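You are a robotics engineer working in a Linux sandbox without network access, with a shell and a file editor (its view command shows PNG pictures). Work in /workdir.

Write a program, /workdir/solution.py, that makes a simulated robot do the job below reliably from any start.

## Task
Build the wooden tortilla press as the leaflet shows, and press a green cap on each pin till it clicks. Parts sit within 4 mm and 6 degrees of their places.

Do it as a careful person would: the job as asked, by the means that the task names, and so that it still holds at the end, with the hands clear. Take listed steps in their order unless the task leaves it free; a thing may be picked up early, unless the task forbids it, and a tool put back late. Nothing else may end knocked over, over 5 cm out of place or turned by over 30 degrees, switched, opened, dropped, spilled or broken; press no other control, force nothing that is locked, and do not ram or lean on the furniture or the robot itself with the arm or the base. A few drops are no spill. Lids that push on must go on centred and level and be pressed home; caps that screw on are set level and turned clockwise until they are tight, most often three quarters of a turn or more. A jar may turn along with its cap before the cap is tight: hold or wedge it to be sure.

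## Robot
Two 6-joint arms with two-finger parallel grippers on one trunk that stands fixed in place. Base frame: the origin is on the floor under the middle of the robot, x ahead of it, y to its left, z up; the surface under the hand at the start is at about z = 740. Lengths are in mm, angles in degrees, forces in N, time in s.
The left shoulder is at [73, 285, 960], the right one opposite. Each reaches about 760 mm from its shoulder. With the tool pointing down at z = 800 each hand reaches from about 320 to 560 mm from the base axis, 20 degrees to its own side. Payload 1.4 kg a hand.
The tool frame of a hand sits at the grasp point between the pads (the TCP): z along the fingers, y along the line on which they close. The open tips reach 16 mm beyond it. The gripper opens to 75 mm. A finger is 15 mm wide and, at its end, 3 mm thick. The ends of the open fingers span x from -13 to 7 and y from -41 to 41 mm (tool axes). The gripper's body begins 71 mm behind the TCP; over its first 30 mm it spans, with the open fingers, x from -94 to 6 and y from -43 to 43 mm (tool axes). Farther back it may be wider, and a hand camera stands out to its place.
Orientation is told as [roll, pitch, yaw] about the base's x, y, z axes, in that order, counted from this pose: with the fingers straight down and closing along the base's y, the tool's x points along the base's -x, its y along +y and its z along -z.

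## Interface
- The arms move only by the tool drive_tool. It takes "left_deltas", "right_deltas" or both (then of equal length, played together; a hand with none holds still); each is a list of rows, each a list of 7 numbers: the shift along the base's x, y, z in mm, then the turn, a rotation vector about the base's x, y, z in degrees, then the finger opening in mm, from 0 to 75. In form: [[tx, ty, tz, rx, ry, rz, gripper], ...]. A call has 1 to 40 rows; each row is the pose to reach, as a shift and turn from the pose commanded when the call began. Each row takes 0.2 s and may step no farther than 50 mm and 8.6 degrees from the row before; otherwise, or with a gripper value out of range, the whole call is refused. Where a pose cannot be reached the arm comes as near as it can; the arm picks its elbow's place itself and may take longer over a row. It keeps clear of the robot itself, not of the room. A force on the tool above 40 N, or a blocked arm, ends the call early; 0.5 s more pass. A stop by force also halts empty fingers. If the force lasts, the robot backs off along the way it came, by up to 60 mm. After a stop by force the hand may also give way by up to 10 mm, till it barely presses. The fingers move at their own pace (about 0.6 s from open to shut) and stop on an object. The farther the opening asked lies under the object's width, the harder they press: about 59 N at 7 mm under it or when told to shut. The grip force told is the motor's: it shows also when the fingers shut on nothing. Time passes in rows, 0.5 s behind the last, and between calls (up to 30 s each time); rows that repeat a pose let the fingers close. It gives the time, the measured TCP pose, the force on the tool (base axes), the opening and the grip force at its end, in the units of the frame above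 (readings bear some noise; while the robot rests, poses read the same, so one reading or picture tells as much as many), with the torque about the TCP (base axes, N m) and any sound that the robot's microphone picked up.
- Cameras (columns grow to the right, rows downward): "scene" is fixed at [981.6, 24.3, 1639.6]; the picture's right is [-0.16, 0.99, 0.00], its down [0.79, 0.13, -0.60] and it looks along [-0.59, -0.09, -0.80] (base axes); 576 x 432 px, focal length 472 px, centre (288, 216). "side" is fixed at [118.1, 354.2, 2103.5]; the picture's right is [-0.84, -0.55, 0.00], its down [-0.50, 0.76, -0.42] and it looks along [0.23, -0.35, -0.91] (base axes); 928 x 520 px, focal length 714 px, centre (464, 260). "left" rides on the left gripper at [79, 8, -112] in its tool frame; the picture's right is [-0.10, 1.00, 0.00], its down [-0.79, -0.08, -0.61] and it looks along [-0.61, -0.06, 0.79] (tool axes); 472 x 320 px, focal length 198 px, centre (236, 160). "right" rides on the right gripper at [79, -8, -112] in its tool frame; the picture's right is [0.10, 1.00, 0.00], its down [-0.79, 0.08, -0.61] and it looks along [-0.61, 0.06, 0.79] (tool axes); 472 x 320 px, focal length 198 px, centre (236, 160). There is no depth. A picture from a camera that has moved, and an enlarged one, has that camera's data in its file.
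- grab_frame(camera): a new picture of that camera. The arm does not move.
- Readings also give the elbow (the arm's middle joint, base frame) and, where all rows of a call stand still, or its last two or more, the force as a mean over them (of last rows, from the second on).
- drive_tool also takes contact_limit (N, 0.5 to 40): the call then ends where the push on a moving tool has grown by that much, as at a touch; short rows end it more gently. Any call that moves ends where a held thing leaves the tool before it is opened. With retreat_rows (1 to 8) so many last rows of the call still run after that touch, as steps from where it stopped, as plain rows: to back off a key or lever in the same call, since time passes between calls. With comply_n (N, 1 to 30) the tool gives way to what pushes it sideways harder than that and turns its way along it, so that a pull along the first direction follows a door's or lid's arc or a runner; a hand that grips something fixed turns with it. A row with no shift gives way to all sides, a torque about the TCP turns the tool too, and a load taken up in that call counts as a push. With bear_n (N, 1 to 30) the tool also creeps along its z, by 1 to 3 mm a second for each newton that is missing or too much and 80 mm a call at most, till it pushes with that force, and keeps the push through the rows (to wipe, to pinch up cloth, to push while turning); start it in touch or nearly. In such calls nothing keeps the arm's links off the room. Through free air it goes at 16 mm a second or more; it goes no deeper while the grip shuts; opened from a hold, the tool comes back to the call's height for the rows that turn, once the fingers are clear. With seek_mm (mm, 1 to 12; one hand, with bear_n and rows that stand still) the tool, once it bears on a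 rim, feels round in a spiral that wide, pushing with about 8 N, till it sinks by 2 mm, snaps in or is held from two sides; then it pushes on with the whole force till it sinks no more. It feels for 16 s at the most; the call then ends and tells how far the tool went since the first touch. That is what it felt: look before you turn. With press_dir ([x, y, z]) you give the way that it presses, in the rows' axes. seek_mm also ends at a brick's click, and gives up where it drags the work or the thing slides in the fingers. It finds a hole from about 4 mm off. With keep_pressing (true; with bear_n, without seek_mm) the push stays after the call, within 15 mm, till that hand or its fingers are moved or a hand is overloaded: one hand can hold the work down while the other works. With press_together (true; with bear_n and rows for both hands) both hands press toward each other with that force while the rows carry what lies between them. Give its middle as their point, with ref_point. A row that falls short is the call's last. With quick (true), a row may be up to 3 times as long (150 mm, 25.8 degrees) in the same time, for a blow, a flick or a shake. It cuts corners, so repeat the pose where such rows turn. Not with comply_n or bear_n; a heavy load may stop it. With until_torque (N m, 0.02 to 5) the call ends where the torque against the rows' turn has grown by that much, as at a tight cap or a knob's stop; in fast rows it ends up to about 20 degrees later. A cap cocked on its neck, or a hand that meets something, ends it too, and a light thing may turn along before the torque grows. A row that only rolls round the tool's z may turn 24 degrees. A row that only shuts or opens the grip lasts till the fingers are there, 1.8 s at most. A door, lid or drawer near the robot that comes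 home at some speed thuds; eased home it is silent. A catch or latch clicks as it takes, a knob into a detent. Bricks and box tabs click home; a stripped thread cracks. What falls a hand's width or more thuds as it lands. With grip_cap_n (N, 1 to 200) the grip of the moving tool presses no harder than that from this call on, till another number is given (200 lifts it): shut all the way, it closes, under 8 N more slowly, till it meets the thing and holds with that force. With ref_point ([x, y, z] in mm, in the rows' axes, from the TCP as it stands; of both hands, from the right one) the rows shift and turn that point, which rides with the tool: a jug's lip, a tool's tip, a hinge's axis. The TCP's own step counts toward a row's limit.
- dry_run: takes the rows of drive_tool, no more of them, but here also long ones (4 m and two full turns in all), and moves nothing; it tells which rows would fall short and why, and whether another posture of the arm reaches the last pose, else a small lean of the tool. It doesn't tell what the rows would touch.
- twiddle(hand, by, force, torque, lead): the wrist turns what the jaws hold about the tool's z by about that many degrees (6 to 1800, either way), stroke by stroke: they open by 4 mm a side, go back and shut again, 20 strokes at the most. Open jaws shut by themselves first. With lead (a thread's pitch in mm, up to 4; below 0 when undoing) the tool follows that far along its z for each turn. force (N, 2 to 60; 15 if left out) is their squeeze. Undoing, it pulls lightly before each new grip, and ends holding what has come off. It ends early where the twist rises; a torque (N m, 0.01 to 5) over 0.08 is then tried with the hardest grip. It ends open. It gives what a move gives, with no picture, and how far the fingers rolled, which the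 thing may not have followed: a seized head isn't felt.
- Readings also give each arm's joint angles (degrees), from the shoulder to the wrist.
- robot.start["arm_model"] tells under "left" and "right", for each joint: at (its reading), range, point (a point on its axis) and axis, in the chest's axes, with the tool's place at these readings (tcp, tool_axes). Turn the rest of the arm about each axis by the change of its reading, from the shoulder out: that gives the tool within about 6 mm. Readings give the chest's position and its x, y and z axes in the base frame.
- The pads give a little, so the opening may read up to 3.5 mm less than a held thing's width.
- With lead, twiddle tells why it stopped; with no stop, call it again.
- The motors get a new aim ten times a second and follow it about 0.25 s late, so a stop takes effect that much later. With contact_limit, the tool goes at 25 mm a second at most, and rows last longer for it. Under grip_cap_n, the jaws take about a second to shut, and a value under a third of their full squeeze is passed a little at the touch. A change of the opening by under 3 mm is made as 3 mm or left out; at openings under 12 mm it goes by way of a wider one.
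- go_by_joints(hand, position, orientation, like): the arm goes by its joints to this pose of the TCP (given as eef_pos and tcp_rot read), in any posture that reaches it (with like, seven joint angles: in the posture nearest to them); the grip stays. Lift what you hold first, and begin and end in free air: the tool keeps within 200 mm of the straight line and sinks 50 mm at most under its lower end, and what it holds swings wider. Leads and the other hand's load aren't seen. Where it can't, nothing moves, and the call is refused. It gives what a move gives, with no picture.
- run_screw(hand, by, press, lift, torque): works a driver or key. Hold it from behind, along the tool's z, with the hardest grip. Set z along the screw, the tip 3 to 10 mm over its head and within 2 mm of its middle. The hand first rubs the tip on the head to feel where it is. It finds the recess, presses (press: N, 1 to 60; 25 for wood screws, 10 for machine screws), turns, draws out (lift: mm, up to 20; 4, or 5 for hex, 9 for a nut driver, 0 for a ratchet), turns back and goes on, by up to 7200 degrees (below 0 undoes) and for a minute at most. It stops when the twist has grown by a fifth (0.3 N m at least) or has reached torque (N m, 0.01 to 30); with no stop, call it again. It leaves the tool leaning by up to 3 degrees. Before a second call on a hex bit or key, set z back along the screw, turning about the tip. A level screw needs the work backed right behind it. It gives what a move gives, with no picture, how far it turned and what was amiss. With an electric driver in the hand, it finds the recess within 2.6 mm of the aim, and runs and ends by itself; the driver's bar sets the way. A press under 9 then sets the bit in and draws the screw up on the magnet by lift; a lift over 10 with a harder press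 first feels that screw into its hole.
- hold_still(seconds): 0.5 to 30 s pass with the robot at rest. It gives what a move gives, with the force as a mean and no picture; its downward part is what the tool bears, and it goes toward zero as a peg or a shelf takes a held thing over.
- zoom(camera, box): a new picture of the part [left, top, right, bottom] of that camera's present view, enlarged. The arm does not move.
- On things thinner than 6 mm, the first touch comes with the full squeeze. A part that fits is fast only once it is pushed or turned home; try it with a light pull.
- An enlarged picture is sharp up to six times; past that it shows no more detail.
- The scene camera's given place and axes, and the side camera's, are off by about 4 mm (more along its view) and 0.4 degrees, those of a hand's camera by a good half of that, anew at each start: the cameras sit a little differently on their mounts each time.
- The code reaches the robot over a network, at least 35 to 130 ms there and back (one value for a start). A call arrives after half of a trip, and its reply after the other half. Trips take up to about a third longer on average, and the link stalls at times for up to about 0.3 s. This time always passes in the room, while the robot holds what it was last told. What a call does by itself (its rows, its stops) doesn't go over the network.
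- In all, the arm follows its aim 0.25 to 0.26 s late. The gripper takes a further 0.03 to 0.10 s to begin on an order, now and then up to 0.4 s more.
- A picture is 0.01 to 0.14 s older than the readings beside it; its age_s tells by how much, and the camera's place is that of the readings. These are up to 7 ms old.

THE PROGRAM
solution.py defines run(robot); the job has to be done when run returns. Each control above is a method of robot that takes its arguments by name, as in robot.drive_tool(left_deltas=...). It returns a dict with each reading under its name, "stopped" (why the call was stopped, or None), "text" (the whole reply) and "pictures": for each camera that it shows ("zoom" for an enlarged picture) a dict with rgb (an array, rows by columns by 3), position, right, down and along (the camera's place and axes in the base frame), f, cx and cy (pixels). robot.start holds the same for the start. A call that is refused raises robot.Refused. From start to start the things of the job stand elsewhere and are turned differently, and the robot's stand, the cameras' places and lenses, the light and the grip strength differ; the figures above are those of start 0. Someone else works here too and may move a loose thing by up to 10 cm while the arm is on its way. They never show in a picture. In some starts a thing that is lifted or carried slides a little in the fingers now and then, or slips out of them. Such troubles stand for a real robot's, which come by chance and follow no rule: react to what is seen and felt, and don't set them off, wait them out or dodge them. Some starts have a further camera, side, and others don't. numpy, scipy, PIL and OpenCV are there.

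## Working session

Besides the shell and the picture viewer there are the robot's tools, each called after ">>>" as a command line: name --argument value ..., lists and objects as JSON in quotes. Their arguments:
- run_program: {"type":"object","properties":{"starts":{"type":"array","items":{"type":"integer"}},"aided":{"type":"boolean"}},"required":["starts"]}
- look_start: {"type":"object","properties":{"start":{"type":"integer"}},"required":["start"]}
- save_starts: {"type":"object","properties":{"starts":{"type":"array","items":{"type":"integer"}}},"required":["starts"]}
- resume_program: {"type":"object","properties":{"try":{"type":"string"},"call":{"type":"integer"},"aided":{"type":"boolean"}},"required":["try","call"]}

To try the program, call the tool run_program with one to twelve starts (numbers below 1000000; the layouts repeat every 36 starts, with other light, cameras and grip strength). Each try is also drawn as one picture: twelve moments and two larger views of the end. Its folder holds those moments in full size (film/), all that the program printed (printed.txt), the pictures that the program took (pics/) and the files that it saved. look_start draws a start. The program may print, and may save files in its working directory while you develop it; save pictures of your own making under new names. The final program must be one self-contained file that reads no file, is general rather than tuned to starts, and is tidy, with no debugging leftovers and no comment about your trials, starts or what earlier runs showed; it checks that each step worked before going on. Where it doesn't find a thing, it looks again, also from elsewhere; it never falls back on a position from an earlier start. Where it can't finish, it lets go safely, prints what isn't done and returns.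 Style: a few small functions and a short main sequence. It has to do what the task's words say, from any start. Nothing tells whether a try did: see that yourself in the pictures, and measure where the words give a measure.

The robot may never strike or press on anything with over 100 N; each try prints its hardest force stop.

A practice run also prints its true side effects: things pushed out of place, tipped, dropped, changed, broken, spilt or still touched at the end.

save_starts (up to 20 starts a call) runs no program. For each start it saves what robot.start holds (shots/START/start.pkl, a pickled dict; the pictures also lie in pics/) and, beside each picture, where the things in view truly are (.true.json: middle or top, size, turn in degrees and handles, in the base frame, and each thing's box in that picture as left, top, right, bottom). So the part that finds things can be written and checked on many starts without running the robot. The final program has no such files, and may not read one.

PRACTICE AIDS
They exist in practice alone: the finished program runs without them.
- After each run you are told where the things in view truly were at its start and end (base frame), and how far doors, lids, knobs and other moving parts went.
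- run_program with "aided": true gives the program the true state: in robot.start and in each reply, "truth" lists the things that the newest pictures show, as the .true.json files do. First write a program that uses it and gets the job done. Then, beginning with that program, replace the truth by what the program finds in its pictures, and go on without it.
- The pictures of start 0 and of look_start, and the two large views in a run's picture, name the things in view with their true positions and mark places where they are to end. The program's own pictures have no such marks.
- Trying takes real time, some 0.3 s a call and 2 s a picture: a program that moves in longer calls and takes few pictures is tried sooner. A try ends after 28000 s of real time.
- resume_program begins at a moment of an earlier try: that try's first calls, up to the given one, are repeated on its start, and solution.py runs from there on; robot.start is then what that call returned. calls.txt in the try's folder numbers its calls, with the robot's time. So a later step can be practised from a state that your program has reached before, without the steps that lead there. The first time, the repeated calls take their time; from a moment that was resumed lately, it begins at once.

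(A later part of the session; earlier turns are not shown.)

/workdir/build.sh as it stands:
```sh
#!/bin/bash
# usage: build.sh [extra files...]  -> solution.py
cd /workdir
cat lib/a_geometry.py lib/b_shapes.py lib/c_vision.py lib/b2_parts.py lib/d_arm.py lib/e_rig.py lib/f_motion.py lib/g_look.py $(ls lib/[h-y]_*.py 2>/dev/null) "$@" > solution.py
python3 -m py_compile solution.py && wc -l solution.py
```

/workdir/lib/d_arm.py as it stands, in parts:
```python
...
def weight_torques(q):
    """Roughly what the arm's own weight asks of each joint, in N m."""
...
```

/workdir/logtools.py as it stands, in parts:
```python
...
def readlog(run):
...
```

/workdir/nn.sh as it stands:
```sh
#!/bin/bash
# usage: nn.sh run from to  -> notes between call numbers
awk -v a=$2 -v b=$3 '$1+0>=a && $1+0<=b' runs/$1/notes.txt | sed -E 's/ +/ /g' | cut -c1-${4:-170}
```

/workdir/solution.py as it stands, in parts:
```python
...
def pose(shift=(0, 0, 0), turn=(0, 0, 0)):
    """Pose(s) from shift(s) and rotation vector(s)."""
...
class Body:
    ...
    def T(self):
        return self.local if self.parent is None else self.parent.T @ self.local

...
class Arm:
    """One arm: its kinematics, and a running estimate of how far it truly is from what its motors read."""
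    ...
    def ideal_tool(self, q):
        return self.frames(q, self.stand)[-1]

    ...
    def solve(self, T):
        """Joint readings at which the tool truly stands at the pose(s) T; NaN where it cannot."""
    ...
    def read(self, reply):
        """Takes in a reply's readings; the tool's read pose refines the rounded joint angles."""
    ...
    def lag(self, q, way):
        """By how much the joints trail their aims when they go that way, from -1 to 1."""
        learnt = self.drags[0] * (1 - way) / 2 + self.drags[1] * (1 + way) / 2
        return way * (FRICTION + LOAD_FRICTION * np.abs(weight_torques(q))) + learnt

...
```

```bash
cd /workdir && ./nn.sh 031_start22 396 463 420; echo; ./nn.sh 031_start22 635 950 200
```

```text
396 CHECKPOINT tall post 488.8
396 JOB lid (0, 0, 28) 0
396 plan lid 8.14 0 [(0, 0, 41), (80, 0, 41), (80, 1, 44), (1, 1, 44)] 4
399 confirm lid 0.85 340 [ 1.2 -2.4 1.9 0.3 -0.2 -0.3] [0.4 0.3 0.4 0.2 0.3 0.1]
400 arrive [ 0.4 1.1 0. -0. 0.4 -0. ]
401 width 27.9
405 confirm lid 0.86 466 [-0.1 1.9 -1.6 -0.1 -0.1 -0. ] [0.1 0.1 0.2 0.1 0.2 0.1]
405 plan lid 7.85 0 [(0, 0, 54), (80, 0, 54), (80, 1, 44), (1, 1, 44)] 4
409 confirm lid 0.85 550 [-0.1 0.1 0.1 -0. 0.1 -0. ] [0.1 0.1 0.2 0.1 0.2 0. ]
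417 confirm lid 0.84 663 [-0.9 -0.1 -1.6 0.2 0.3 -0. ] [0.1 0.2 0.2 0.1 0.2 0. ]
417 plan lid 4.95 0 [(0, 1, 44), (1, 1, 44)] 4
422 confirm lid 0.84 630 [ 0.3 -0. -0.3 -0.1 -0.5 -0.3] [0.1 0.1 0.2 0.1 0.1 0. ]
425 arrive [ 0.7 -1.1 0. 0. 0.1 -0. ]
426 width 27.9
427 STOPPED stopped in row 10 (right hand): the arm was blocked; the commanded pose is now the measured one ['time: 538.0', "right joints allow a turn about the tool's z of: [100.0, -130.0]", 'stops so far: 1', 'stopped in row 10 (right hand): the arm was blocked; the commanded pose is now the measured one']
428 SETBACK stopped in row 10 (right hand): the arm was blocked; the commanded pose is now the measured one
428 JOB lid (0, 0, 28) 1
430 confirm lid 0.79 276 [-0.2 -0.2 -0. -0.4 0.1 0.5] [0.4 0.3 0.1 0.1 0.1 0.4]
430 plan lid 3.47 0 [(0, 1, 54), (1, 1, 54)] 2
434 confirm lid 0.81 691 [-0. 0.6 1.1 0.7 0.4 -0.3] [0.1 0.3 0.1 0. 0.1 0.1]
438 confirm lid 0.82 656 [ 0.5 -0.7 0.2 -0.1 -0.2 -0.2] [0.1 0.2 0.1 0. 0.1 0.1]
445 lined up [ 1.4 -1.6 32.7 -0.1 -0.3 -0.3] [ 0. -0. 0.]
449 confirm lid 0.83 595 [-0.3 0. -0.1 0. 0.3 0. ] [0.1 0.2 0.1 0. 0.1 0.1]
449 step [-1.1 -1. 22.9 -0.5 0.8 -0.2]
450 step [-0.1 -1.7 13.2 -0.3 0.3 -0.2]
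451 step [-1. -1.3 2.1 -0.3 0.3 -0.1]
452 step [ 1.4 -0.4 0.8 -0. -0.3 -0.1]
456 confirm lid 0.85 557 [-0.5 0.4 -0. 0. 0.3 0.2] [0.1 0.2 0.1 0. 0.1 0.1]
456 sideways [-0.3 0.2 -1.3]
462 confirm lid 0.86 646 [ 0.5 0.6 -1.4 0.2 -0.3 -0. ] [0.1 0.1 0.2 0.1 0.1 0.1]
462 miss lid [ 0.5 -0.9 -1.1 -0.1 0. -0.2]
463 CHECKPOINT lid 571.7
463 JOB pin (-0.8, 112, 61.3) 0
463 plan pin 4.56 0 [(0, 1, 5), (3, 1, 5)] 37
463 plan pin 4.59 0 [(0, 1, 5), (3, 1, 5)] 36

635 CHECKPOINT pin 764.5
635 JOB cap (40.2, 112, 61.3) 0
635 plan cap 11.12 0 [(0, 1, 4), (275, 1, 4), (275, 0, 11), (21, 0, 11)] 37
635 plan cap 11.04 0 [(0, 1, 4), (276, 1, 4), (276, 0, 11), (21, 0, 11)] 38
639 confirm cap 0.88 259 [ 0.2 -0.2 -0.4 0. 0.4 0.4] [0.2 0.2 0.3 0.7 0.4 0.4]
641 arrive [ 1.2 -0.2 0.1 -0. 0.5 -0.2]
642 width 19.7
646 confirm cap 0.89 228 [-0.3 -0.1 0.6 -0.4 0.6 0. ] [0.2 0.1 0.2 0.6 0.4 0.4]
646 plan cap 10.45 0 [(0, 1, 224), (276, 1, 224), (276, 0, 11), (21, 0, 11)] 16
650 confirm cap 0.89 207 [ 0.3 0. -0.2 0. 0.1 0.2] [0.2 0.1 0.2 0.6 0.4 0.4]
658 confirm cap 0.88 274 [ 1.5 -0.8 -1.3 -0.7 1. -0.4] [0.1 0.2 0.2 0.6 0.4 0.3]
658 plan cap 6.88 0 [(0, 0, 11), (21, 0, 11)] 12
662 confirm cap 0.86 205 [-1. 0.2 0.3 0.9 0.2 0.3] [0.4 0.2 0.5 0.7 0.5 0.4]
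666 arrive [-1.3 0.5 0.9 -0.6 1.2 -0.3]
667 width 19.7
670 confirm cap 0.89 171 [ 0.9 0. 1.4 -1.8 -0.3 0.8] [0.3 0.1 0.3 0.7 0.5 0.5]
670 plan cap 6.41 0 [(0, 0, 224), (21, 0, 224)] 2
671 brace right 3.32 [ 0.9 0.2 -0.5] [0. 0.9 0.4] [ 51.2 51.3 90.7 -18.7 126. 45.8]
676 confirm pin 0.86 235 [ 0. -0.2 -0.1 -8.9 0.1 -0.1] [0.1 0.1 0.1 0.7 0.2 0.1]
680 width 19.4 [-0.3 0.3 -0.1 -0. 0.3 -0.2]
685 confirm cap 0.87 294 [ 0.6 -0. -0.6 -0. -0.5 -0.1] [0.1 0.1 0.2 0.5 0.4 0.4]
690 confirm cap 0.83 261 [ 0.1 -0. -0.2 -0.1 -0.3 -0.2] [0.1 0.1 0.2 0.4 0.4 0.3]
697 lined up [ 26.7 -12. 8.2 0.2 -0.9 -3. ] [-0. 0. 0.]
698 step [18.7 1.8 -1.4 -0.3 1.9 1. ]
699 step [16.3 -9. 6.8 -0.6 3.4 -0.5]
704 confirm cap 0.8 270 [ 0.5 0. -0.4 0.1 -0. -0.2] [0.1 0.1 0.2 0.4 0.4 0.3]
711 lined up [16.7 0.1 -1.8 0.2 -0.5 -0.4] [ 0. -0.2 0.3]
712 step [12.8 -8.9 6.8 -0.3 1.2 -1. ]
717 confirm cap 0.83 270 [-0.7 -0.1 0.6 0. 0.2 -0. ] [0.1 0.1 0.2 0.4 0.4 0.3]
724 lined up [19.7 -0.5 -0.5 -0.4 0.3 0.1] [ 0. -0.5 0.1]
725 step [16.1 -8.6 5.8 0. 2.1 -0.6]
730 confirm cap 0.57 235 [-1.1 0.1 2.8 -0.1 -0.4 -0.1] [0.2 0.1 0.2 0.4 0.5 0.3]
730 again cap 0.85 221 [ 0.1 0.1 -2.4 0.9 -0.6 -0.5] [0.6 0.8 0.6 0.5 0.6 0.6 0.8 0.8 0.6 0.8 0.8 0.6]
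737 lined up [ 26.4 -11.6 9.2 1.1 -1.1 -3.3] [ 0. -0.7 1.2]
738 step [23.5 2.2 0.1 0.2 0.9 -0. ]
739 step [ 20. -11.4 7.3 -0.8 2.8 -0.7]
744 confirm cap 0.85 247 [ 0.1 -0. -0.1 0.2 0.2 -0.1] [0.1 0.1 0.2 0.3 0.4 0.3]
749 STOPPED stopped in row 6 (left hand): the arm was blocked; the commanded pose is now the measured one ['time: 905.5', "left joints allow a turn about the tool's z of: [140.0, -90.0]", 'stops so fa
750 SETBACK it found no way there; nothing moved
750 JOB cap (40.2, 112, 61.3) 1
757 confirm cap 0.84 299 [-0.1 0.1 0.3 1.4 -1.2 0.2] [0.2 0.1 0.2 0.6 0.4 0.3]
757 plan cap 6.41 0 [(0, 0, 224), (21, 0, 224)] 2
758 brace right 3.21 [ 0.9 0.1 -0.5] [0. 1. 0.2] [ 52.9 54.1 80.6 -5.2 131.4 40.2]
763 confirm pin 0.88 244 [-1.5 -0.1 -0.8 0.4 -0.7 0.2] [0.1 0.1 0.2 0.8 0.2 0.2]
780 width 19.4 [ 1. 0.6 -2.3 -0.5 0.9 0.1]
785 confirm cap 0.86 321 [-0.2 0. 0.3 -0.3 -0.9 -0.1] [0.1 0.1 0.1 0.5 0.4 0.3]
790 confirm cap 0.87 313 [ 0.2 -0. -0.2 0.1 -0. 0.2] [0.1 0.1 0.1 0.4 0.4 0.3]
797 lined up [17.5 1.7 1.7 0.8 -1.2 -0.1] [-0. 0. 0.]
798 step [13.3 2.5 -0.4 1.2 -0.3 -1.2]
799 step [10.3 0.8 0.5 1.2 0.4 -1.3]
800 step [12.2 -2.9 4.1 0.7 -1.8 -2.4]
805 confirm cap 0.86 321 [ 0.1 -0. -0.1 -0.2 -0. 0. ] [0.1 0.1 0.1 0.4 0.4 0.3]
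812 lined up [20.5 -0.7 4.5 3.1 -0.9 -0.4] [ 0. -0. -0.1]
813 step [20.8 5. -1.4 2.2 -1.2 -1.7]
818 confirm cap 0.84 288 [ 0. 0. -0.1 -0. -0.1 0.1] [0.1 0.1 0.2 0.4 0.4 0.3]
825 lined up [25. -0.5 2.2 1.4 -1.9 -1.8] [-0. 0.1 -0.3]
826 step [21.6 2.8 0. 1.1 -1.1 -0.9]
827 step [17.3 2.9 0.6 1.2 -0.3 -0.9]
828 step [16.2 3.7 0.4 1.1 -0. -1.3]
833 confirm cap 0.86 312 [-0.1 0. 0.2 -0.1 0.1 -0. ] [0.1 0.1 0.2 0.4 0.4 0.3]
840 lined up [16.5 6.9 -0.7 1.3 0.1 0.9] [-0. 0.2 -0.1]
841 step [15.9 1.7 0.9 0.5 0.5 -1.3]
846 confirm cap 0.86 305 [-0.2 0. 0.2 -0.1 -0.1 -0. ] [0.1 0.1 0.1 0.4 0.4 0.3]
853 lined up [17.5 -2.5 2.7 1.3 -0.7 -0.3] [-0. 1.1 -0.4]
854 step [16.3 5.3 3.7 3.4 -0.7 -1.4]
859 confirm cap 0.87 303 [ 0.3 -0.1 -0.3 0. -0. -0. ] [0.1 0.1 0.2 0.4 0.4 0.3]
866 lined up [19. 2.9 0.7 1.7 -1.2 -1. ] [-0. 1.2 -0.9]
867 step [15.4 2.3 1.9 1.7 -0.4 -1.4]
868 step [13.4 3.2 2.4 1.9 -0. -1.8]
873 confirm cap 0.84 349 [ 0.1 -0. -0.1 -0. 0.1 -0.1] [0.1 0.1 0.1 0.4 0.3 0.3]
880 lined up [21.3 -2.1 2.1 2.2 -0.7 -1.7] [-0. 1.5 -0.9]
881 step [22.8 3.9 4.1 0.9 -1.3 -1.5]
886 confirm cap 0.86 311 [-0.3 0.1 0.3 0. 0.2 0. ] [0.1 0.1 0.2 0.4 0.4 0.3]
893 lined up [18.6 3.8 1.7 1.4 -1. -0.2] [-0. 0.3 -1.3]
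894 step [14.2 2.5 2.7 1.6 -0. -0.9]
899 confirm cap 0.86 312 [ 0. -0. -0. 0.1 -0.2 -0.1] [0.1 0.1 0.1 0.4 0.4 0.3]
906 lined up [17.3 -0.3 -0.3 1.4 -0.7 -0.2] [ 0. -1. 0.2]
907 step [12.5 -0.1 0.3 1.8 0.2 -1. ]
908 step [10.6 0.1 -0.3 2. 0.7 -2. ]
913 confirm cap 0.85 317 [ 0.2 0. -0.1 0.1 -0.2 0.1] [0.1 0.1 0.2 0.4 0.4 0.3]
920 lined up [17.1 0.1 2.6 1.8 -0.9 -1.9] [ 0. -0.7 0. ]
921 step [15.7 -6.3 6.2 2.5 -0.3 -2.5]
926 confirm cap 0.86 322 [-0.2 0. 0.2 -0. 0.1 -0. ] [0.1 0.1 0.2 0.4 0.4 0.3]
933 lined up [22.1 0.8 1.3 1.2 -1.2 -1.2] [ 0. -0.9 -0.1]
934 step [18. 1.7 1.2 1.4 -0.4 -1.3]
935 step [16.7 -5.8 4.7 1.5 0.1 -0.9]
940 confirm cap 0.86 301 [ 0.1 -0. -0.1 -0. 0.1 -0. ] [0.1 0.1 0.2 0.4 0.4 0.3]
947 lined up [15.7 2.1 -0.8 0.5 -0.2 -0.6] [ 0. -1. 1.1]
948 step [12.6 1.8 -0.8 0.5 0.5 -1.1]
949 step [12.6 -3.7 3.4 0.3 0.7 -0.9]
949 SETBACK the cap does not go in
949 JOB cap (40.2, 112, 61.3) 2
```

```bash
cd /workdir && cat logtools.py; python3 - <<'E'
import pickle,numpy as np
np.set_printoptions(precision=1,suppress=True,linewidth=200)
f=open('runs/031_start22/log.pkl','rb');L=[]
try:
    while 1:L.append(pickle.load(f))
except EOFError: pass
for i in list(range(680,714))+list(range(745,751)):
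    n,k,r=L[i]
    if n!='drive_tool' or isinstance(r,str): print(i,n);continue
    rows=np.array(k.get('left_deltas',[[0]*7]))
    print(i,len(rows),'d',rows[-1],'q',np.delete(r['left_joint angles'],2),'pos',np.array(r['left_eef_pos']),'F',np.array(r['left_force']),r['time'])
print(L[749][2]['text']);print(L[427][2]['text'])
E
```

```text
import pickle,cv2,glob,os,numpy as np
def folder(run): return (glob.glob(f'runs/{run}') or sorted(glob.glob(f'runs/{run}*')))[-1]
def _unpack(d):
    d=dict(d)
    if d.get('pictures'): d['pictures']={k:dict(p,rgb=cv2.imread(p['file'])[...,::-1].copy()) for k,p in d['pictures'].items()}
    return d
def readlog(run):
    D=folder(run);f=open(D+'/log.pkl','rb');start=pickle.load(f);L=[]
    while True:
        try: n,k,r=pickle.load(f)
        except (EOFError,pickle.UnpicklingError): break
        L.append((n,k,r))
    files=sorted(glob.glob(D+'/pics/*.png'),key=lambda f:-int(os.path.basename(f).split('_')[0]))
    first=[f for f in files if os.path.basename(f).startswith('000')];files=[f for f in files if f not in first]
    for k,p in (start.get('pictures') or {}).items(): p['file']=f'{D}/pics/000_{k}.png'
    for n,k,r in L:
        if not isinstance(r,str):
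            for k,p in (r.get('pictures') or {}).items(): p['file']=files.pop() if files else None
    return _unpack(start),L
class EndOfLog(BaseException): pass
class Replay:
    replaying=True
    class Refused(Exception): pass
    def __init__(s,run,upto=None): s.start,s.L=readlog(run);s.i=0;s.run=run;s.upto=upto or len(s.L)
    def __getattr__(s,n):
        def call(**k):
            if s.i>=s.upto: raise EndOfLog(s.i)
            m,kk,r=s.L[s.i];s.i+=1
            if m!=n or kk.get('camera')!=k.get('camera'): raise EndOfLog(f'diverged at {s.i}: {m} vs {n}')
            if isinstance(r,str): raise s.Refused(r)
            return _unpack(r)
        return call
680 1 d [0 0 0 0 0 0 0] q [ 2.9 73.2 44.1 32.8 34.9 24.4] pos [612.1 125.4 823.4] F [-9.1  0.1  2.3] 834.8
681 1 d [0 0 0 0 0 0 0] q [ 2.9 73.3 44.1 32.8 34.9 24.4] pos [612.1 125.3 823.4] F [-8.4  0.   1.2] 836.4
682 grab_frame
683 zoom
684 zoom
685 zoom
686 7 d [-3.5  2.4 24.9 -0.5 -2.6 -0.7  0. ] q [ 2.7 71.  48.6 31.9 34.8 23.5] pos [602.8 127.9 821.7] F [10.9  0.1 -2.5] 838.8
687 grab_frame
688 zoom
689 zoom
690 zoom
691 4 d [-0.6  4.2 -8.1 -1.1  1.8 -0.9  0. ] q [ 2.3 71.4 44.7 34.9 32.9 22.2] pos [607.5 128.8 839.5] F [-5.2 -0.1  1. ] 840.8
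692 4 d [ -8.1  -5.4 -19.7   1.4   3.6  -0.9   0. ] q [ 2.6 75.3 40.1 40.4 32.8 21.1] pos [599.7 126.5 821.9] F [-11.4  -0.1   1.5] 842.2
693 4 d [10.5 -4.4 17.7 -1.2 -4.  -1.4  0. ] q [ 2.8 77.1 33.  42.9 32.7 19.7] pos [611.8 124.7 837.8] F [-3.9 -0.2  1.8] 843.6
694 4 d [-14.9   6.1   8.3   1.5  -0.8   4.2   0. ] q [ 2.7 66.  57.  26.3 34.4 23.6] pos [595.9 127.5 832.4] F [10.2  0.1 -0.7] 845.0
695 4 d [15.4 -4.7 -4.8  2.  -1.   1.3  0. ] q [ 3.2 65.9 53.7 26.9 36.5 24.9] pos [608.7 124.1 845. ] F [-0.9  1.4  1.1] 846.4
696 4 d [-10.8   5.7 -14.5  -2.9   5.5  -1.1   0. ] q [ 2.8 69.8 50.6 31.2 34.9 25.1] pos [599.6 126.1 824.6] F [-9.4 -0.7  0.6] 847.8
697 4 d [11.8  2.1 13.8  0.  -5.5 -1.5  0. ] q [ 2.5 70.2 46.4 32.5 34.3 22.7] pos [611.6 128.4 841.2] F [ 0.6 -0.4  1. ] 849.1
698 4 d [ -8.3  -3.3 -15.6  -0.5   5.9  -0.    0. ] q [ 2.6 74.7 41.1 38.2 33.5 22.7] pos [604.2 126.9 822.8] F [-11.1  -0.9   2.1] 850.5
699 4 d [-1.   3.5 12.4 -0.5 -1.3 -2.3  0. ] q [ 2.5 75.6 36.1 44.4 32.3 19.4] pos [601.8 128.2 836.2] F [-11.4  -1.8   1.6] 851.9
700 6 d [ 8.5 -3.5 10.   2.3 -4.   3.5  0. ] q [ 2.7 71.6 47.3 33.6 34.3 22.9] pos [601.4 126.8 822.4] F [11.7  1.6 -2.9] 853.7
701 grab_frame
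702 zoom
703 zoom
704 zoom
705 4 d [-4.7 -1.5 -9.2 -1.5  2.  -2.1  0. ] q [ 2.7 71.7 43.9 36.1 33.7 22.2] pos [606.  126.3 837.3] F [-10.5  -1.3   1. ] 855.9
706 4 d [ 0.1  1.4 -7.2  0.8  0.8  1.   0. ] q [ 2.7 72.6 42.8 37.1 33.8 22. ] pos [605.3 126.5 833.3] F [ 1.4 -0.1  1.8] 857.3
707 4 d [ -7.8  -3.1 -12.4   0.9   2.4  -2.    0. ] q [ 2.8 76.4 37.3 43.  33.8 19.8] pos [599.9 126.5 820.8] F [-9.2 -0.6  2.2] 858.7
708 4 d [12.9  1.  19.1 -1.5 -3.8 -0.8  0. ] q [ 2.7 78.2 30.2 45.5 33.4 19. ] pos [612.6 126.7 837.5] F [-10.9  -1.    1.1] 860.1
709 4 d [-22.3   2.1   9.3  -0.1  -1.1   2.9   0. ] q [ 2.7 65.3 58.8 28.1 33.6 22.4] pos [584.1 127.7 829.5] F [ 8.1  1.6 -0.6] 861.5
710 4 d [21.1 -3.9 -5.1  2.2 -0.8  3.1  0. ] q [ 3.2 65.  55.7 25.6 36.4 25.9] pos [605.6 124.3 845.1] F [-4.3  0.9  1.9] 863.0
711 4 d [ -8.1   6.1 -15.9  -2.4   3.1  -1.9   0. ] q [ 2.8 69.1 52.5 28.4 34.7 24.8] pos [601.4 126.7 824.1] F [-9.5 -1.3  1.9] 864.4
712 4 d [-4.   2.  12.1 -0.3  0.4 -1.8  0. ] q [ 2.4 69.2 49.3 34.1 33.4 22. ] pos [597.7 129.3 836. ] F [-7.8 -2.   0.6] 865.8
713 6 d [  7.4  -2.7 -12.3   1.9  -0.4   1.9   0. ] q [ 2.6 70.2 47.9 33.1 34.2 23.1] pos [603.8 127.8 833.4] F [-2.   0.4  2.1] 867.6
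745 4 d [  2.1   0.3 -10.4  -0.8   1.6   0.1   0. ] q [ 2.2 72.1 43.6 34.8 33.2 23.7] pos [610.6 129.7 838.2] F [-1.   0.3  0.7] 898.5
746 4 d [-15.   -2.7 -21.5   1.3   3.7  -2.6   0. ] q [ 2.5 76.4 38.2 42.8 33.2 20.6] pos [597.9 128.9 818.2] F [-9.5 -0.2  1. ] 900.1
747 4 d [15.7  4.9 20.3 -2.1 -4.3 -0.3  0. ] q [ 2.1 77.8 32.  43.9 32.4 19.8] pos [612.6 130.8 836.1] F [-8.2 -1.3  2.2] 901.5
748 4 d [-12.1   0.5 -19.4   1.7   6.3  -0.1   0. ] q [ 2.2 85.3 20.6 54.6 32.7 18.6] pos [600.5 132.  814.8] F [-6.   0.1  0.5] 903.2
749 6 d [-142.2    7.3   26.8   -1.4   -7.5    3.6    0. ] q [  0.9  38.3 109.   -5.7  35.2  23.6] pos [489.2 147.  846.7] F [-1.8 -0.2  1. ] 905.5
750 go_by_joints
time: 905.5
left_eef_pos: [489.2, 147.0, 846.7]
left_tcp_rot: [-61.6, -18.3, 13.2]
left_force: [-1.8, -0.2, 1.0]
left_moment: [-0.03, 0.11, -0.04]
left_width: 19.4
left_finger_force: 53.5
left_joint angles: [0.9, 38.3, 0.0, 109.0, -5.7, 35.2, 23.6]
left_elbow: [243.0, 297.1, 1167.0]
right_eef_pos: [491.4, 121.8, 819.1]
right_tcp_rot: [22.6, -58.6, -20.5]
right_force: [-0.3, -0.4, -0.1]
right_moment: [-0.01, 0.0, 0.03]
right_width: 19.3
right_finger_force: 53.9
right_joint angles: [52.4, 53.7, 0.0, 82.0, -7.0, 129.7, 40.4]
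right_elbow: [201.8, -116.0, 1116.1]
left joints allow a turn about the tool's z of: [140.0, -90.0]
chest position: [-0.2, -0.1, 959.9]
chest axes: [[1.0, 0.0, 0.0], [0.0, 1.0, 0.0], [0.0, 0.0, 1.0]]
stops so far: 2
stopped in row 6 (left hand): the arm was blocked; the commanded pose is now the measured one
time: 538.0
left_eef_pos: [295.2, 409.7, 1041.6]
left_tcp_rot: [-0.2, -20.2, 25.3]
left_force: [0.7, -0.4, -0.2]
left_moment: [-0.01, -0.01, 0.01]
left_width: 40.9
left_finger_force: 0.1
left_joint angles: [-25.1, -10.2, 0.0, 99.6, 70.3, 89.9, 0.2]
left_elbow: [36.0, 289.1, 1219.9]
right_eef_pos: [430.8, 227.6, 823.7]
right_tcp_rot: [-1.4, -47.9, 41.3]
right_force: [0.7, 1.3, -1.4]
right_moment: [-0.21, -0.04, -0.04]
right_width: 27.9
right_finger_force: 53.8
right_joint angles: [57.6, 63.6, 0.0, 53.7, 16.2, 103.5, 11.2]
right_elbow: [197.1, -83.1, 1077.8]
right joints allow a turn about the tool's z of: [100.0, -130.0]
chest position: [-0.2, -0.1, 959.9]
chest axes: [[1.0, 0.0, 0.0], [0.0, 1.0, 0.0], [0.0, 0.0, 1.0]]
stops so far: 1
stopped in row 10 (right hand): the arm was blocked; the commanded pose is now the measured one
```

```bash
cd /workdir && ./build.sh >/dev/null && cat > t46.py <<'E'
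# aims against readings, from a log:  t46.py run side from to
import sys,pickle,numpy as np
exec(open('solution.py').read().split('import pickle as _pickle')[0])
from logtools import readlog
np.set_printoptions(precision=1,suppress=True,linewidth=220)
def aims(run,side):
    start,L=readlog(run);arm=Arm(side,start);cmd=arm.ideal_tool(arm.q);out=[];q0=arm.q
    for i,(n,k,r) in enumerate(L,1):
        if isinstance(r,str) or side+'_joint angles' not in r: continue
        arm.read(r);arm.errors[:]=0
        rows=k.get(side+'_deltas')
        if n=='go_by_joints' and k['hand']==side or rows and r['stopped']: cmd=arm.ideal_tool(arm.q)
        elif rows:
            d=np.array(rows[-1]);T=cmd.copy();T[:3,3]+=d[:3];T[:3,:3]=pose(turn=d[3:6])[:3,:3]@cmd[:3,:3];cmd=T
        if rows: out.append((i,len(rows),arm.solve(cmd),arm.q.copy(),q0))
        q0=arm.q.copy()
    return arm,out
if __name__=='__main__':
    arm,out=aims(sys.argv[1],sys.argv[2])
    for i,n,a,q,q0 in out:
        if int(sys.argv[3])<=i<=int(sys.argv[4]): print(i,n,'q',q,'dq',q-q0,'aim-q',a-q,'model',arm.lag(q,np.sign(q-q0)))
E
python3 t46.py 031_start22 left 660 750
```

```text
660 17 q [ 37.9  29.  106.   33.4  97.4  40.3] dq [ 63.   39.    4.7 -36.6   6.5  40.1] aim-q [ 0.6 -0.6  1.3 -1.5  0.8  0.1] model [ 0.3  1.2  0.6 -0.7  0.7  0.5]
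663 11 q [ 37.6  36.3 106.1  27.2  98.   39.5] dq [-0.3  7.3  0.2 -6.2  0.6 -0.8] aim-q [ 0.3 -0.5  0.9 -1.8  0.8 -0.8] model [-0.3  1.3  0.6 -0.7  0.7 -0.5]
664 4 q [ 37.   36.1 105.7  27.3  97.9  39.5] dq [-0.6 -0.2 -0.5  0.1 -0.1 -0. ] aim-q [ 0.1 -2.5  0.3 -0.   0.1 -0.2] model [-0.3 -1.3 -0.6  0.7 -0.7 -0.5]
665 4 q [ 37.3  36.  105.5  28.5  97.9  39.5] dq [ 0.3 -0.1 -0.2  1.2  0.   0. ] aim-q [ 0.5 -2.8  0.   0.3 -0.1 -0.2] model [ 0.3 -1.3 -0.6  0.7  0.7  0.5]
666 4 q [ 37.4  36.  105.1  28.2  97.8  39.5] dq [ 0.1  0.  -0.4 -0.3 -0.1  0. ] aim-q [ 0.7 -2.8  0.3 -1.3  0.  -0.3] model [ 0.3  1.3 -0.6 -0.7 -0.7  0.5]
667 4 q [ 37.5  36.  105.   28.2  97.9  39.5] dq [ 0.1 -0.  -0.1 -0.   0.1 -0. ] aim-q [ 0.6 -2.8  0.4 -1.3 -0.  -0.2] model [ 0.3 -1.3 -0.6 -0.7  0.7 -0.5]
668 9 q [ 37.2  31.9 100.8  37.5  97.8  39.4] dq [-0.3 -4.2 -4.2  9.4 -0.1 -0.1] aim-q [ 0.3 -3.1  0.1  0.3  0.  -0.2] model [-0.3 -1.2 -0.6  0.7 -0.7 -0.5]
671 24 q [ 2.8 72.7 44.5 32.8 34.9 24.5] dq [-34.5  40.9 -56.2  -4.8 -62.9 -15. ] aim-q [ 0.2 -1.2  4.4 -4.  -0.6  1.3] model [-0.3  1.6 -0.7 -0.8 -0.7 -0.5]
686 7 q [ 2.7 71.  48.6 31.9 34.8 23.5] dq [-0.2 -2.2  4.6 -0.9 -0.1 -0.9] aim-q [ 0.  -4.4  4.7 -4.3 -1.3  1. ] model [-0.3 -1.6  0.7 -0.7 -0.7 -0.5]
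691 4 q [ 2.3 71.4 44.7 34.9 32.9 22.2] dq [-0.3  0.3 -4.   3.  -1.9 -1.3] aim-q [-0.2 -1.3  4.  -3.2 -1.2  1.1] model [-0.3  1.6 -0.7  0.7 -0.7 -0.5]
692 4 q [ 2.6 75.3 40.1 40.4 32.8 21.1] dq [ 0.3  3.9 -4.6  5.5 -0.1 -1.1] aim-q [ 0.2 -1.7  4.6 -3.4 -0.1  0.9] model [ 0.3  1.6 -0.7  0.7 -0.7 -0.5]
693 4 q [ 2.8 77.1 33.  42.9 32.7 19.7] dq [ 0.2  1.8 -7.1  2.6 -0.1 -1.4] aim-q [ 0.3 -2.7  7.1 -5.3 -1.4  1.2] model [ 0.3  1.6 -0.7  0.7 -0.7 -0.5]
694 4 q [ 2.7 66.  57.  26.3 34.4 23.6] dq [ -0.1 -11.1  23.9 -16.7   1.7   3.9] aim-q [ 0.1 -3.7  5.3 -3.5  0.2  2.1] model [-0.3 -1.6  0.7 -0.8  0.7  0.5]
695 4 q [ 3.2 65.9 53.7 26.9 36.5 24.9] dq [ 0.5 -0.  -3.3  0.6  2.1  1.3] aim-q [ 0.4 -0.9  3.3 -3.2  0.9  1.7] model [ 0.3 -1.6 -0.7  0.8  0.7  0.5]
696 4 q [ 2.8 69.8 50.6 31.2 34.9 25.1] dq [-0.4  3.9 -3.1  4.3 -1.6  0.2] aim-q [-0.3 -1.1  3.1 -2.4 -1.3  1.1] model [-0.3  1.6 -0.7  0.7 -0.7  0.5]
697 4 q [ 2.5 70.2 46.4 32.5 34.3 22.7] dq [-0.3  0.4 -4.2  1.3 -0.6 -2.4] aim-q [-0.2 -1.3  4.2 -3.7 -1.3  0.6] model [-0.3  1.6 -0.7  0.8 -0.7 -0.5]
698 4 q [ 2.6 74.7 41.1 38.2 33.5 22.7] dq [ 0.1  4.6 -5.3  5.7 -0.7  0. ] aim-q [-0.1 -2.1  5.3 -3.9 -1.1  1.6] model [ 0.3  1.6 -0.7  0.7 -0.7  0.5]
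699 4 q [ 2.5 75.6 36.1 44.4 32.3 19.4] dq [-0.2  0.9 -5.   6.2 -1.2 -3.3] aim-q [-0.3 -1.9  5.  -3.7 -1.5  0.6] model [-0.3  1.6 -0.7  0.7 -0.7 -0.5]
700 6 q [ 2.7 71.6 47.3 33.6 34.3 22.9] dq [  0.3  -4.   11.2 -10.8   2.    3.5] aim-q [ 0.1 -4.8  5.1 -5.   0.6  1.8] model [ 0.3 -1.6  0.7 -0.7  0.7  0.5]
705 4 q [ 2.7 71.7 43.9 36.1 33.7 22.2] dq [-0.   0.1 -3.4  2.5 -0.6 -0.7] aim-q [ 0.  -1.1  3.4 -2.8 -1.3  0.6] model [-0.3  1.6 -0.7  0.7 -0.7 -0.5]
706 4 q [ 2.7 72.6 42.8 37.1 33.7 22. ] dq [ 0.   0.9 -1.1  1.   0.  -0.2] aim-q [ 0.  -2.   5.5 -4.8 -0.2  1.6] model [ 0.3  1.6 -0.7  0.7  0.7 -0.5]
707 4 q [ 2.8 76.4 37.3 43.  33.8 19.8] dq [ 0.1  3.8 -5.5  5.9  0.  -2.2] aim-q [ 0.4 -2.1  5.6 -3.8 -0.2  0.7] model [ 0.3  1.6 -0.7  0.7  0.7 -0.5]
708 4 q [ 2.7 78.2 30.2 45.5 33.4 19. ] dq [-0.1  1.8 -7.1  2.5 -0.4 -0.8] aim-q [ 0.1 -2.9  7.2 -5.1 -1.5  0.7] model [-0.3  1.6 -0.7  0.7 -0.7 -0.5]
709 4 q [ 2.7 65.3 58.8 28.1 33.6 22.4] dq [ -0.1 -12.9  28.6 -17.4   0.2   3.4] aim-q [ 0.1 -3.6  4.7 -5.1 -0.4  1.9] model [-0.3 -1.6  0.7 -0.7  0.7  0.5]
710 4 q [ 3.2 65.  55.7 25.6 36.4 25.9] dq [ 0.5 -0.3 -3.  -2.5  2.8  3.5] aim-q [ 0.3 -0.8  3.1 -4.1  0.8  1.8] model [ 0.3 -1.6 -0.7 -0.8  0.7  0.5]
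711 4 q [ 2.7 69.1 52.5 28.4 34.7 24.8] dq [-0.4  4.1 -3.3  2.7 -1.7 -1.1] aim-q [-0.3 -1.1  3.3 -3.  -1.3  1. ] model [-0.3  1.6 -0.7  0.8 -0.7 -0.5]
712 4 q [ 2.4 69.2 49.3 34.1 33.4 22. ] dq [-0.3  0.1 -3.2  5.7 -1.3 -2.8] aim-q [-0.3 -1.2  3.3 -2.6 -1.3  0.8] model [-0.3  1.6 -0.7  0.7 -0.7 -0.5]
713 6 q [ 2.6 70.2 47.9 33.1 34.2 23.1] dq [ 0.2  1.  -1.4 -1.   0.8  1.1] aim-q [ 0.1 -1.3  5.  -4.9  0.8  1.8] model [ 0.3  1.6 -0.7 -0.7  0.7  0.5]
718 4 q [ 2.8 72.9 45.3 34.9 34.1 23.5] dq [ 0.2  2.7 -2.6  1.8 -0.1  0.4] aim-q [ 0.3 -0.9  2.8 -2.1 -0.1  1.3] model [ 0.3  1.6 -0.7  0.7 -0.7  0.5]
719 4 q [ 2.4 73.5 40.9 38.4 33.7 22.4] dq [-0.3  0.6 -4.4  3.5 -0.4 -1.1] aim-q [-0.2 -1.6  4.6 -3.9 -1.5  1. ] model [-0.3  1.6 -0.7  0.7 -0.7 -0.5]
720 4 q [ 2.5 77.7 34.3 44.2 32.8 19.9] dq [ 0.1  4.2 -6.6  5.8 -0.9 -2.5] aim-q [-0.  -2.2  6.7 -4.1 -1.3  0.8] model [ 0.3  1.6 -0.7  0.7 -0.7 -0.5]
721 4 q [ 2.7 80.9 26.3 51.1 33.5 19. ] dq [ 0.3  3.2 -8.   6.9  0.7 -0.9] aim-q [ 0.3 -4.3  8.1 -5.3  0.7  0.8] model [ 0.3  1.6 -0.7  0.7  0.7 -0.5]
722 4 q [ 2.8 60.8 70.1 17.6 37.  21.8] dq [  0.  -20.1  43.8 -33.5   3.5   2.8] aim-q [-0.  -4.9  4.2 -0.6 -3.7  3. ] model [ 0.3 -1.5  0.7 -0.8  0.7  0.5]
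723 4 q [ 2.8 68.7 51.7 30.5 34.  24.6] dq [  0.    7.9 -18.4  12.9  -3.    2.8] aim-q [-0.  -0.3  2.1 -1.7 -1.5  1.7] model [ 0.3  1.6 -0.7  0.8 -0.7  0.5]
724 4 q [ 2.8 71.5 47.7 31.6 33.9 24.7] dq [ 0.   2.8 -3.9  1.1 -0.1  0.1] aim-q [-0.  -1.3  4.1 -4.  -0.   1.7] model [ 0.3  1.6 -0.7  0.8 -0.7  0.5]
725 4 q [ 2.8 72.5 42.8 38.8 33.4 21.2] dq [-0.   1.  -5.   7.1 -0.5 -3.5] aim-q [ 0.  -2.   5.1 -4.1 -1.2  1.1] model [-0.3  1.6 -0.7  0.7 -0.7 -0.5]
726 6 q [ 2.8 71.3 48.2 32.2 34.1 23.5] dq [-0.  -1.1  5.5 -6.6  0.7  2.3] aim-q [ 0.1 -4.7  4.8 -4.5  0.9  1.8] model [-0.3 -1.6  0.7 -0.7  0.7  0.5]
731 4 q [ 1.8 71.7 43.7 35.4 32.2 23.8] dq [-0.9  0.4 -4.6  3.2 -1.9  0.3] aim-q [-0.3 -1.5  4.8 -3.6 -1.3  1.8] model [-0.3  1.6 -0.7  0.7 -0.7  0.5]
732 4 q [ 2.  75.4 39.1 41.  32.2 21.1] dq [ 0.1  3.7 -4.6  5.6  0.  -2.7] aim-q [-0.1 -1.4  4.8 -2.7 -0.2  0.4] model [ 0.3  1.6 -0.7  0.7  0.7 -0.5]
733 4 q [ 2.  76.8 33.5 46.1 32.2 19.3] dq [ 0.   1.4 -5.6  5.1 -0.  -1.8] aim-q [-0.  -2.6  5.8 -3.7 -0.1  0.6] model [ 0.3  1.6 -0.7  0.7 -0.7 -0.5]
734 4 q [ 2.  82.2 27.1 48.2 32.  18.4] dq [ 0.   5.4 -6.4  2.1 -0.2 -0.9] aim-q [-0.  -3.4  6.6 -4.9 -1.4  0.9] model [ 0.3  1.6 -0.7  0.7 -0.7 -0.5]
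735 4 q [ 2.  61.  67.  24.9 33.8 23.2] dq [ -0.  -21.2  39.9 -23.3   1.8   4.8] aim-q [ 0.  -3.6  4.  -5.6 -0.   1.9] model [-0.3 -1.5  0.7 -0.7  0.7  0.5]
736 4 q [ 2.  70.  49.6 33.3 32.1 24.3] dq [ -0.    8.9 -17.5   8.4  -1.6   1.2] aim-q [ 0.  -0.8  2.7 -2.6 -0.2  1.7] model [-0.3  1.6 -0.7  0.7 -0.7  0.5]
737 4 q [ 2.3 70.5 45.3 34.4 33.9 21.9] dq [ 0.3  0.5 -4.3  1.1  1.8 -2.4] aim-q [ 0.4 -1.7  4.5 -4.   0.8  0.8] model [ 0.3  1.6 -0.7  0.8  0.7 -0.5]
738 4 q [ 2.2 75.5 39.5 38.5 32.9 22.6] dq [-0.1  5.  -5.8  4.1 -1.   0.7] aim-q [ 0.1 -2.3  6.  -4.5 -1.3  2. ] model [-0.3  1.6 -0.7  0.7 -0.7  0.5]
739 4 q [ 2.2 77.1 33.1 45.9 31.2 19.9] dq [-0.   1.6 -6.4  7.4 -1.7 -2.7] aim-q [ 0.  -2.7  6.7 -4.8 -1.3  1.1] model [-0.3  1.6 -0.7  0.7 -0.7 -0.5]
740 7 q [ 2.3 71.4 48.1 33.5 33.1 23.5] dq [  0.1  -5.7  15.  -12.4   1.9   3.6] aim-q [ 0.2 -4.2  3.6 -4.1  0.6  1.5] model [ 0.3 -1.6  0.7 -0.7  0.7  0.5]
745 4 q [ 2.2 72.1 43.6 34.8 33.2 23.7] dq [-0.   0.7 -4.5  1.3  0.   0.2] aim-q [ 0.  -1.9  4.8 -4.1 -0.2  1.9] model [-0.3  1.6 -0.7  0.8  0.7  0.5]
746 4 q [ 2.5 76.4 38.2 42.8 33.2 20.6] dq [ 0.3  4.3 -5.4  8.   0.  -3.1] aim-q [ 0.3 -2.3  5.7 -4.  -0.2  0.6] model [ 0.3  1.6 -0.7  0.7  0.7 -0.5]
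747 4 q [ 2.1 77.8 32.  43.9 32.4 19.8] dq [-0.3  1.4 -6.2  1.1 -0.8 -0.8] aim-q [-0.2 -2.6  6.5 -4.7 -1.6  0.9] model [-0.3  1.6 -0.7  0.7 -0.7 -0.5]
748 4 q [ 2.2 85.3 20.6 54.6 32.7 18.6] dq [  0.    7.5 -11.4  10.7   0.3  -1.2] aim-q [-0.  -5.6 11.7 -6.7 -0.5  1.3] model [ 0.3  1.6 -0.7  0.7  0.7 -0.5]
749 6 q [  0.9  38.3 109.   -5.7  35.2  23.6] dq [ -1.2 -47.   88.4 -60.3   2.5   5. ] aim-q [-0.  0. -0.  0.  0. -0.] model [-0.3 -1.3  0.6 -0.8  0.7  0.5]
```

```bash
cd /workdir && cat > t47.py <<'E'
# is there a constant offset between the true command and the believed one?
import sys
from t46 import *
from scipy.optimize import least_squares
for run in sys.argv[1:]:
  start,L=readlog(run)
  for side in('left','right'):
    arm,out=aims(run,side)
    cuts=[0]+[i for i,(n,k,r) in enumerate(L,1) if n=='go_by_joints' and k['hand']==side]+[99999]
    for a,b in itertools.pairwise(cuts):
        o=[x for x in out if a<x[0]<b and x[1]>5 and np.isfinite(x[2]).all()]
        if len(o)<15: continue
        A,Q,Q0=(np.array([x[k] for x in o]) for k in(2,3,4));T=arm.ideal_tool(A);m=np.abs(Q-Q0)>2
        def res(p,use=1):
            U=T.copy();U[:,:3,3]+=use*p[:3];U[:,:3,:3]=T[:,:3,:3]@pose(turn=use*p[3:6])[:3,:3]
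            r=np.nan_to_num(arm.solve(U)-Q-arm.lag(Q,np.sign(Q-Q0))*p[6]-(1-use)*p[:6]-np.r_[0,p[7:10],0,0]*weight_torques(Q))
            return np.r_[r[m],p[7:10]*.3]
        s=[least_squares(res,np.r_[np.zeros(6),1,0,0,0],loss='soft_l1',f_scale=.3,args=(u,)) for u in(1,0)]
        print(run,side,a,len(o),'cart',s[0].x[:6],np.round(s[0].x[6:]*100),'cost %.1f'%s[0].cost,'joint',s[1].x[:6],'cost %.1f'%s[1].cost,'rot0',start[side+'_tcp_rot'],start[side+'_eef_pos'])
E
python3 t47.py 031_start22 031_start19 031_start24 031_start25 031_start23
```

```text
031_start22 left 0 52 cart [ 1.5  0.5 -3.2 -0.1  0.6 -0.2] [109.  -0.  -5. -74.] cost 19.4 joint [ 0.   0.9 -0.1 -0.  -0.  -0.1] cost 25.3 rot0 [-0.2, -0.7, -0.7] [270.1, 40.5, 998.4]
031_start22 left 750 42 cart [ 9.3  4.3  2.2 -1.1 -1.8  2.1] [103.  -4.  -2.  30.] cost 4.9 joint [ 0.1 -1.   2.2  1.7 -1.4  0.8] cost 8.2 rot0 [-0.2, -0.7, -0.7] [270.1, 40.5, 998.4]
031_start22 right 0 61 cart [ 0.2  0.6  0.4  0.   0.  -0.1] [95. -1. -2. 21.] cost 13.9 joint [-0.1 -0.  -1.9 -0.1 -0.1 -0. ] cost 13.9 rot0 [0.7, -0.1, 0.0] [288.2, -269.2, 974.9]
031_start22 right 428 86 cart [-5.8  4.2  6.6 -0.4 -0.5 -0.1] [123.  -4.   8. -13.] cost 26.3 joint [-0.4 -0.4  1.  -0.6 -0.6 -0.4] cost 40.7 rot0 [0.7, -0.1, 0.0] [288.2, -269.2, 974.9]
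031_start19 left 0 74 cart [-0.4  0.2  0.6  0.1 -0.  -0.1] [108.  -4.  -0.  -0.] cost 15.3 joint [ 0.   0.1 -0.1 -0.2  0.  -0. ] cost 15.7 rot0 [0.0, -0.4, -0.8] [268.6, 46.7, 977.2]
031_start19 right 0 103 cart [ 0.4  0.6 -0.3 -0.  -0.  -0.1] [ 97.  -2.   3. -42.] cost 24.3 joint [-0.  -0.  -0.5 -0.2  0.   0. ] cost 24.5 rot0 [-0.7, -0.3, -0.5] [226.0, -500.3, 1017.7]
031_start24 left 0 45 cart [-0.   0.1 -0.3  0.  -0.1 -0. ] [105.  -2.  -2. -25.] cost 8.5 joint [ 0.   0.4 -1.3  0.  -0.2 -0. ] cost 8.3 rot0 [-0.4, -0.4, -0.9] [270.5, -25.7, 979.1]
031_start24 right 0 132 cart [-0.4 -0.2  0.5  0.1  0.   0. ] [94. -3. -1. -9.] cost 21.0 joint [-0.   0.1  0.  -0.1  0.   0. ] cost 21.3 rot0 [-0.4, -0.1, -0.7] [167.1, -531.7, 1000.7]
031_start25 left 0 107 cart [-0.2  0.7 -0.  -0.1 -0.  -0.1] [102.  -3.   1. -29.] cost 19.8 joint [ 0.1  0.1  0.4 -0.1  0.  -0. ] cost 20.4 rot0 [-0.6, 0.0, -0.7] [259.3, 79.2, 1008.8]
031_start25 right 0 37 cart [ 0.   0.5  0.5  0.1  0.1 -0.2] [104.  -3.  -2.  -5.] cost 14.1 joint [-0.  -0.1 -0.  -0.3 -0.   0.1] cost 14.2 rot0 [-0.1, 0.8, -0.8] [256.6, -467.8, 972.7]
031_start25 right 351 52 cart [-0.5 -0.  -0.2  0.1  0.2 -0. ] [98. -1. -6.  6.] cost 7.3 joint [ 0.  -0.   0.6 -0.2 -0.2  0. ] cost 7.4 rot0 [-0.1, 0.8, -0.8] [256.6, -467.8, 972.7]
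031_start23 left 0 52 cart [-1.1  0.1  1.6 -0.  -0.   0. ] [104.  -5.   1.  33.] cost 9.0 joint [ 0.   0.3 -3.4 -0.3  0.  -0. ] cost 9.4 rot0 [0.0, -0.4, -0.8] [269.6, 42.8, 977.1]
031_start23 right 0 119 cart [ 0.2  0.4  0.4 -0.1 -0.  -0.1] [98. -3. -4.  1.] cost 20.1 joint [ 0.   0.   0.3 -0.1  0.   0. ] cost 20.7 rot0 [0.6, 0.1, 0.3] [327.3, -219.4, 975.8]
```

```bash
cd /workdir && sed -i "s/if n=='go_by_joints' and k\['hand'\]==side or rows and r\['stopped'\]:/if rows and (r['stopped'] or 'out of reach' in r['text']):/" t46.py && python3 t47.py 031_start22 031_start25; python3 - <<'E'
import re,collections,glob
from logtools import readlog
C=collections.defaultdict(list)
for run in sorted(glob.glob('runs/031_*')+glob.glob('runs/029_*')):
    s,L=readlog(run[5:])
    for i,(n,k,r) in enumerate(L,1):
        if isinstance(r,str): C['REFUSED '+r[:100]].append((run[5:],i));continue
        if n in('zoom','grab_frame'):continue
        for l in r['text'].splitlines():
            if not l.startswith(('left_','right_','chest','time','left joints allow','right joints allow','stops so')): C[re.sub(r'-?[\d.]+','#',l)[:230]].append((run[5:],i))
for k,v in C.items(): print(len(v),k,v[:6])
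E
```

```text
031_start22 left 0 52 cart [ 1.5  0.5 -3.2 -0.1  0.6 -0.2] [109.  -0.  -5. -74.] cost 19.4 joint [ 0.   0.9 -0.1 -0.  -0.  -0.1] cost 25.3 rot0 [-0.2, -0.7, -0.7] [270.1, 40.5, 998.4]
031_start22 left 750 42 cart [ 9.3  4.3  2.2 -1.1 -1.8  2.1] [103.  -4.  -2.  30.] cost 4.9 joint [ 0.1 -1.   2.2  1.7 -1.4  0.8] cost 8.2 rot0 [-0.2, -0.7, -0.7] [270.1, 40.5, 998.4]
031_start22 right 0 61 cart [ 0.2  0.6  0.4  0.   0.  -0.1] [95. -1. -2. 21.] cost 13.9 joint [-0.1 -0.  -1.9 -0.1 -0.1 -0. ] cost 13.9 rot0 [0.7, -0.1, 0.0] [288.2, -269.2, 974.9]
031_start22 right 428 86 cart [-6.6  3.7  5.5 -0.5 -0.3 -0.5] [123.  -4.   8. -13.] cost 26.3 joint [-0.4 -0.7  1.4 -0.6 -0.4 -0. ] cost 39.2 rot0 [0.7, -0.1, 0.0] [288.2, -269.2, 974.9]
031_start25 left 0 107 cart [-0.2  0.7 -0.  -0.1 -0.  -0.1] [102.  -3.   1. -29.] cost 19.8 joint [ 0.1  0.1  0.4 -0.1  0.  -0. ] cost 20.4 rot0 [-0.6, 0.0, -0.7] [259.3, 79.2, 1008.8]
031_start25 right 0 37 cart [-0.   0.4  0.5  0.   0.  -0.1] [101.  -3.  -2.  -9.] cost 5.1 joint [-0.1 -0.1 -2.  -0.3 -0.1  0. ] cost 5.0 rot0 [-0.1, 0.8, -0.8] [256.6, -467.8, 972.7]
031_start25 right 351 52 cart [-0.1  0.1  0.3  0.   0.1  0.1] [98. -1. -6.  6.] cost 7.3 joint [ 0.1  0.   0.6 -0.2 -0.2 -0.1] cost 7.3 rot0 [-0.1, 0.8, -0.8] [256.6, -467.8, 972.7]
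36 heard: snap [('029_start111', 574), ('029_start111', 631), ('029_start73', 659), ('029_start73', 722), ('029_start74', 629), ('029_start74', 685)]
12 right hand out of reach, approached as far as the arm can: row # (row #: the arm would meet the robot's body; short by # mm and # degrees) [('029_start79', 403), ('031_start21', 462), ('031_start21', 468), ('031_start21', 474), ('031_start21', 480), ('031_start21', 486)]
3 stopped in row # (left hand): the held thing left the tool; the commanded pose is now the measured one [('029_start80', 219), ('029_start85', 131), ('029_start85', 480)]
13 left hand out of reach, approached as far as the arm can: row # (row #: the arm would meet the robot's body; short by # mm and # degrees) [('031_start18', 314), ('031_start18', 317), ('031_start18', 320), ('031_start18', 323), ('031_start18', 326), ('031_start18', 329)]
16 REFUSED it found no way there; nothing moved [('031_start18', 315), ('031_start18', 318), ('031_start18', 321), ('031_start18', 324), ('031_start18', 327), ('031_start18', 330)]
1 stopped in row # (right hand): the arm was blocked; the commanded pose is now the measured one [('031_start22', 427)]
1 stopped in row # (left hand): the arm was blocked; the commanded pose is now the measured one [('031_start22', 749)]
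1 stopped in row # (left hand): the force on the tool passed its limit at # N (the readings are from after the stop); the commanded pose is now the measured one [('031_start22', 1378)]
```

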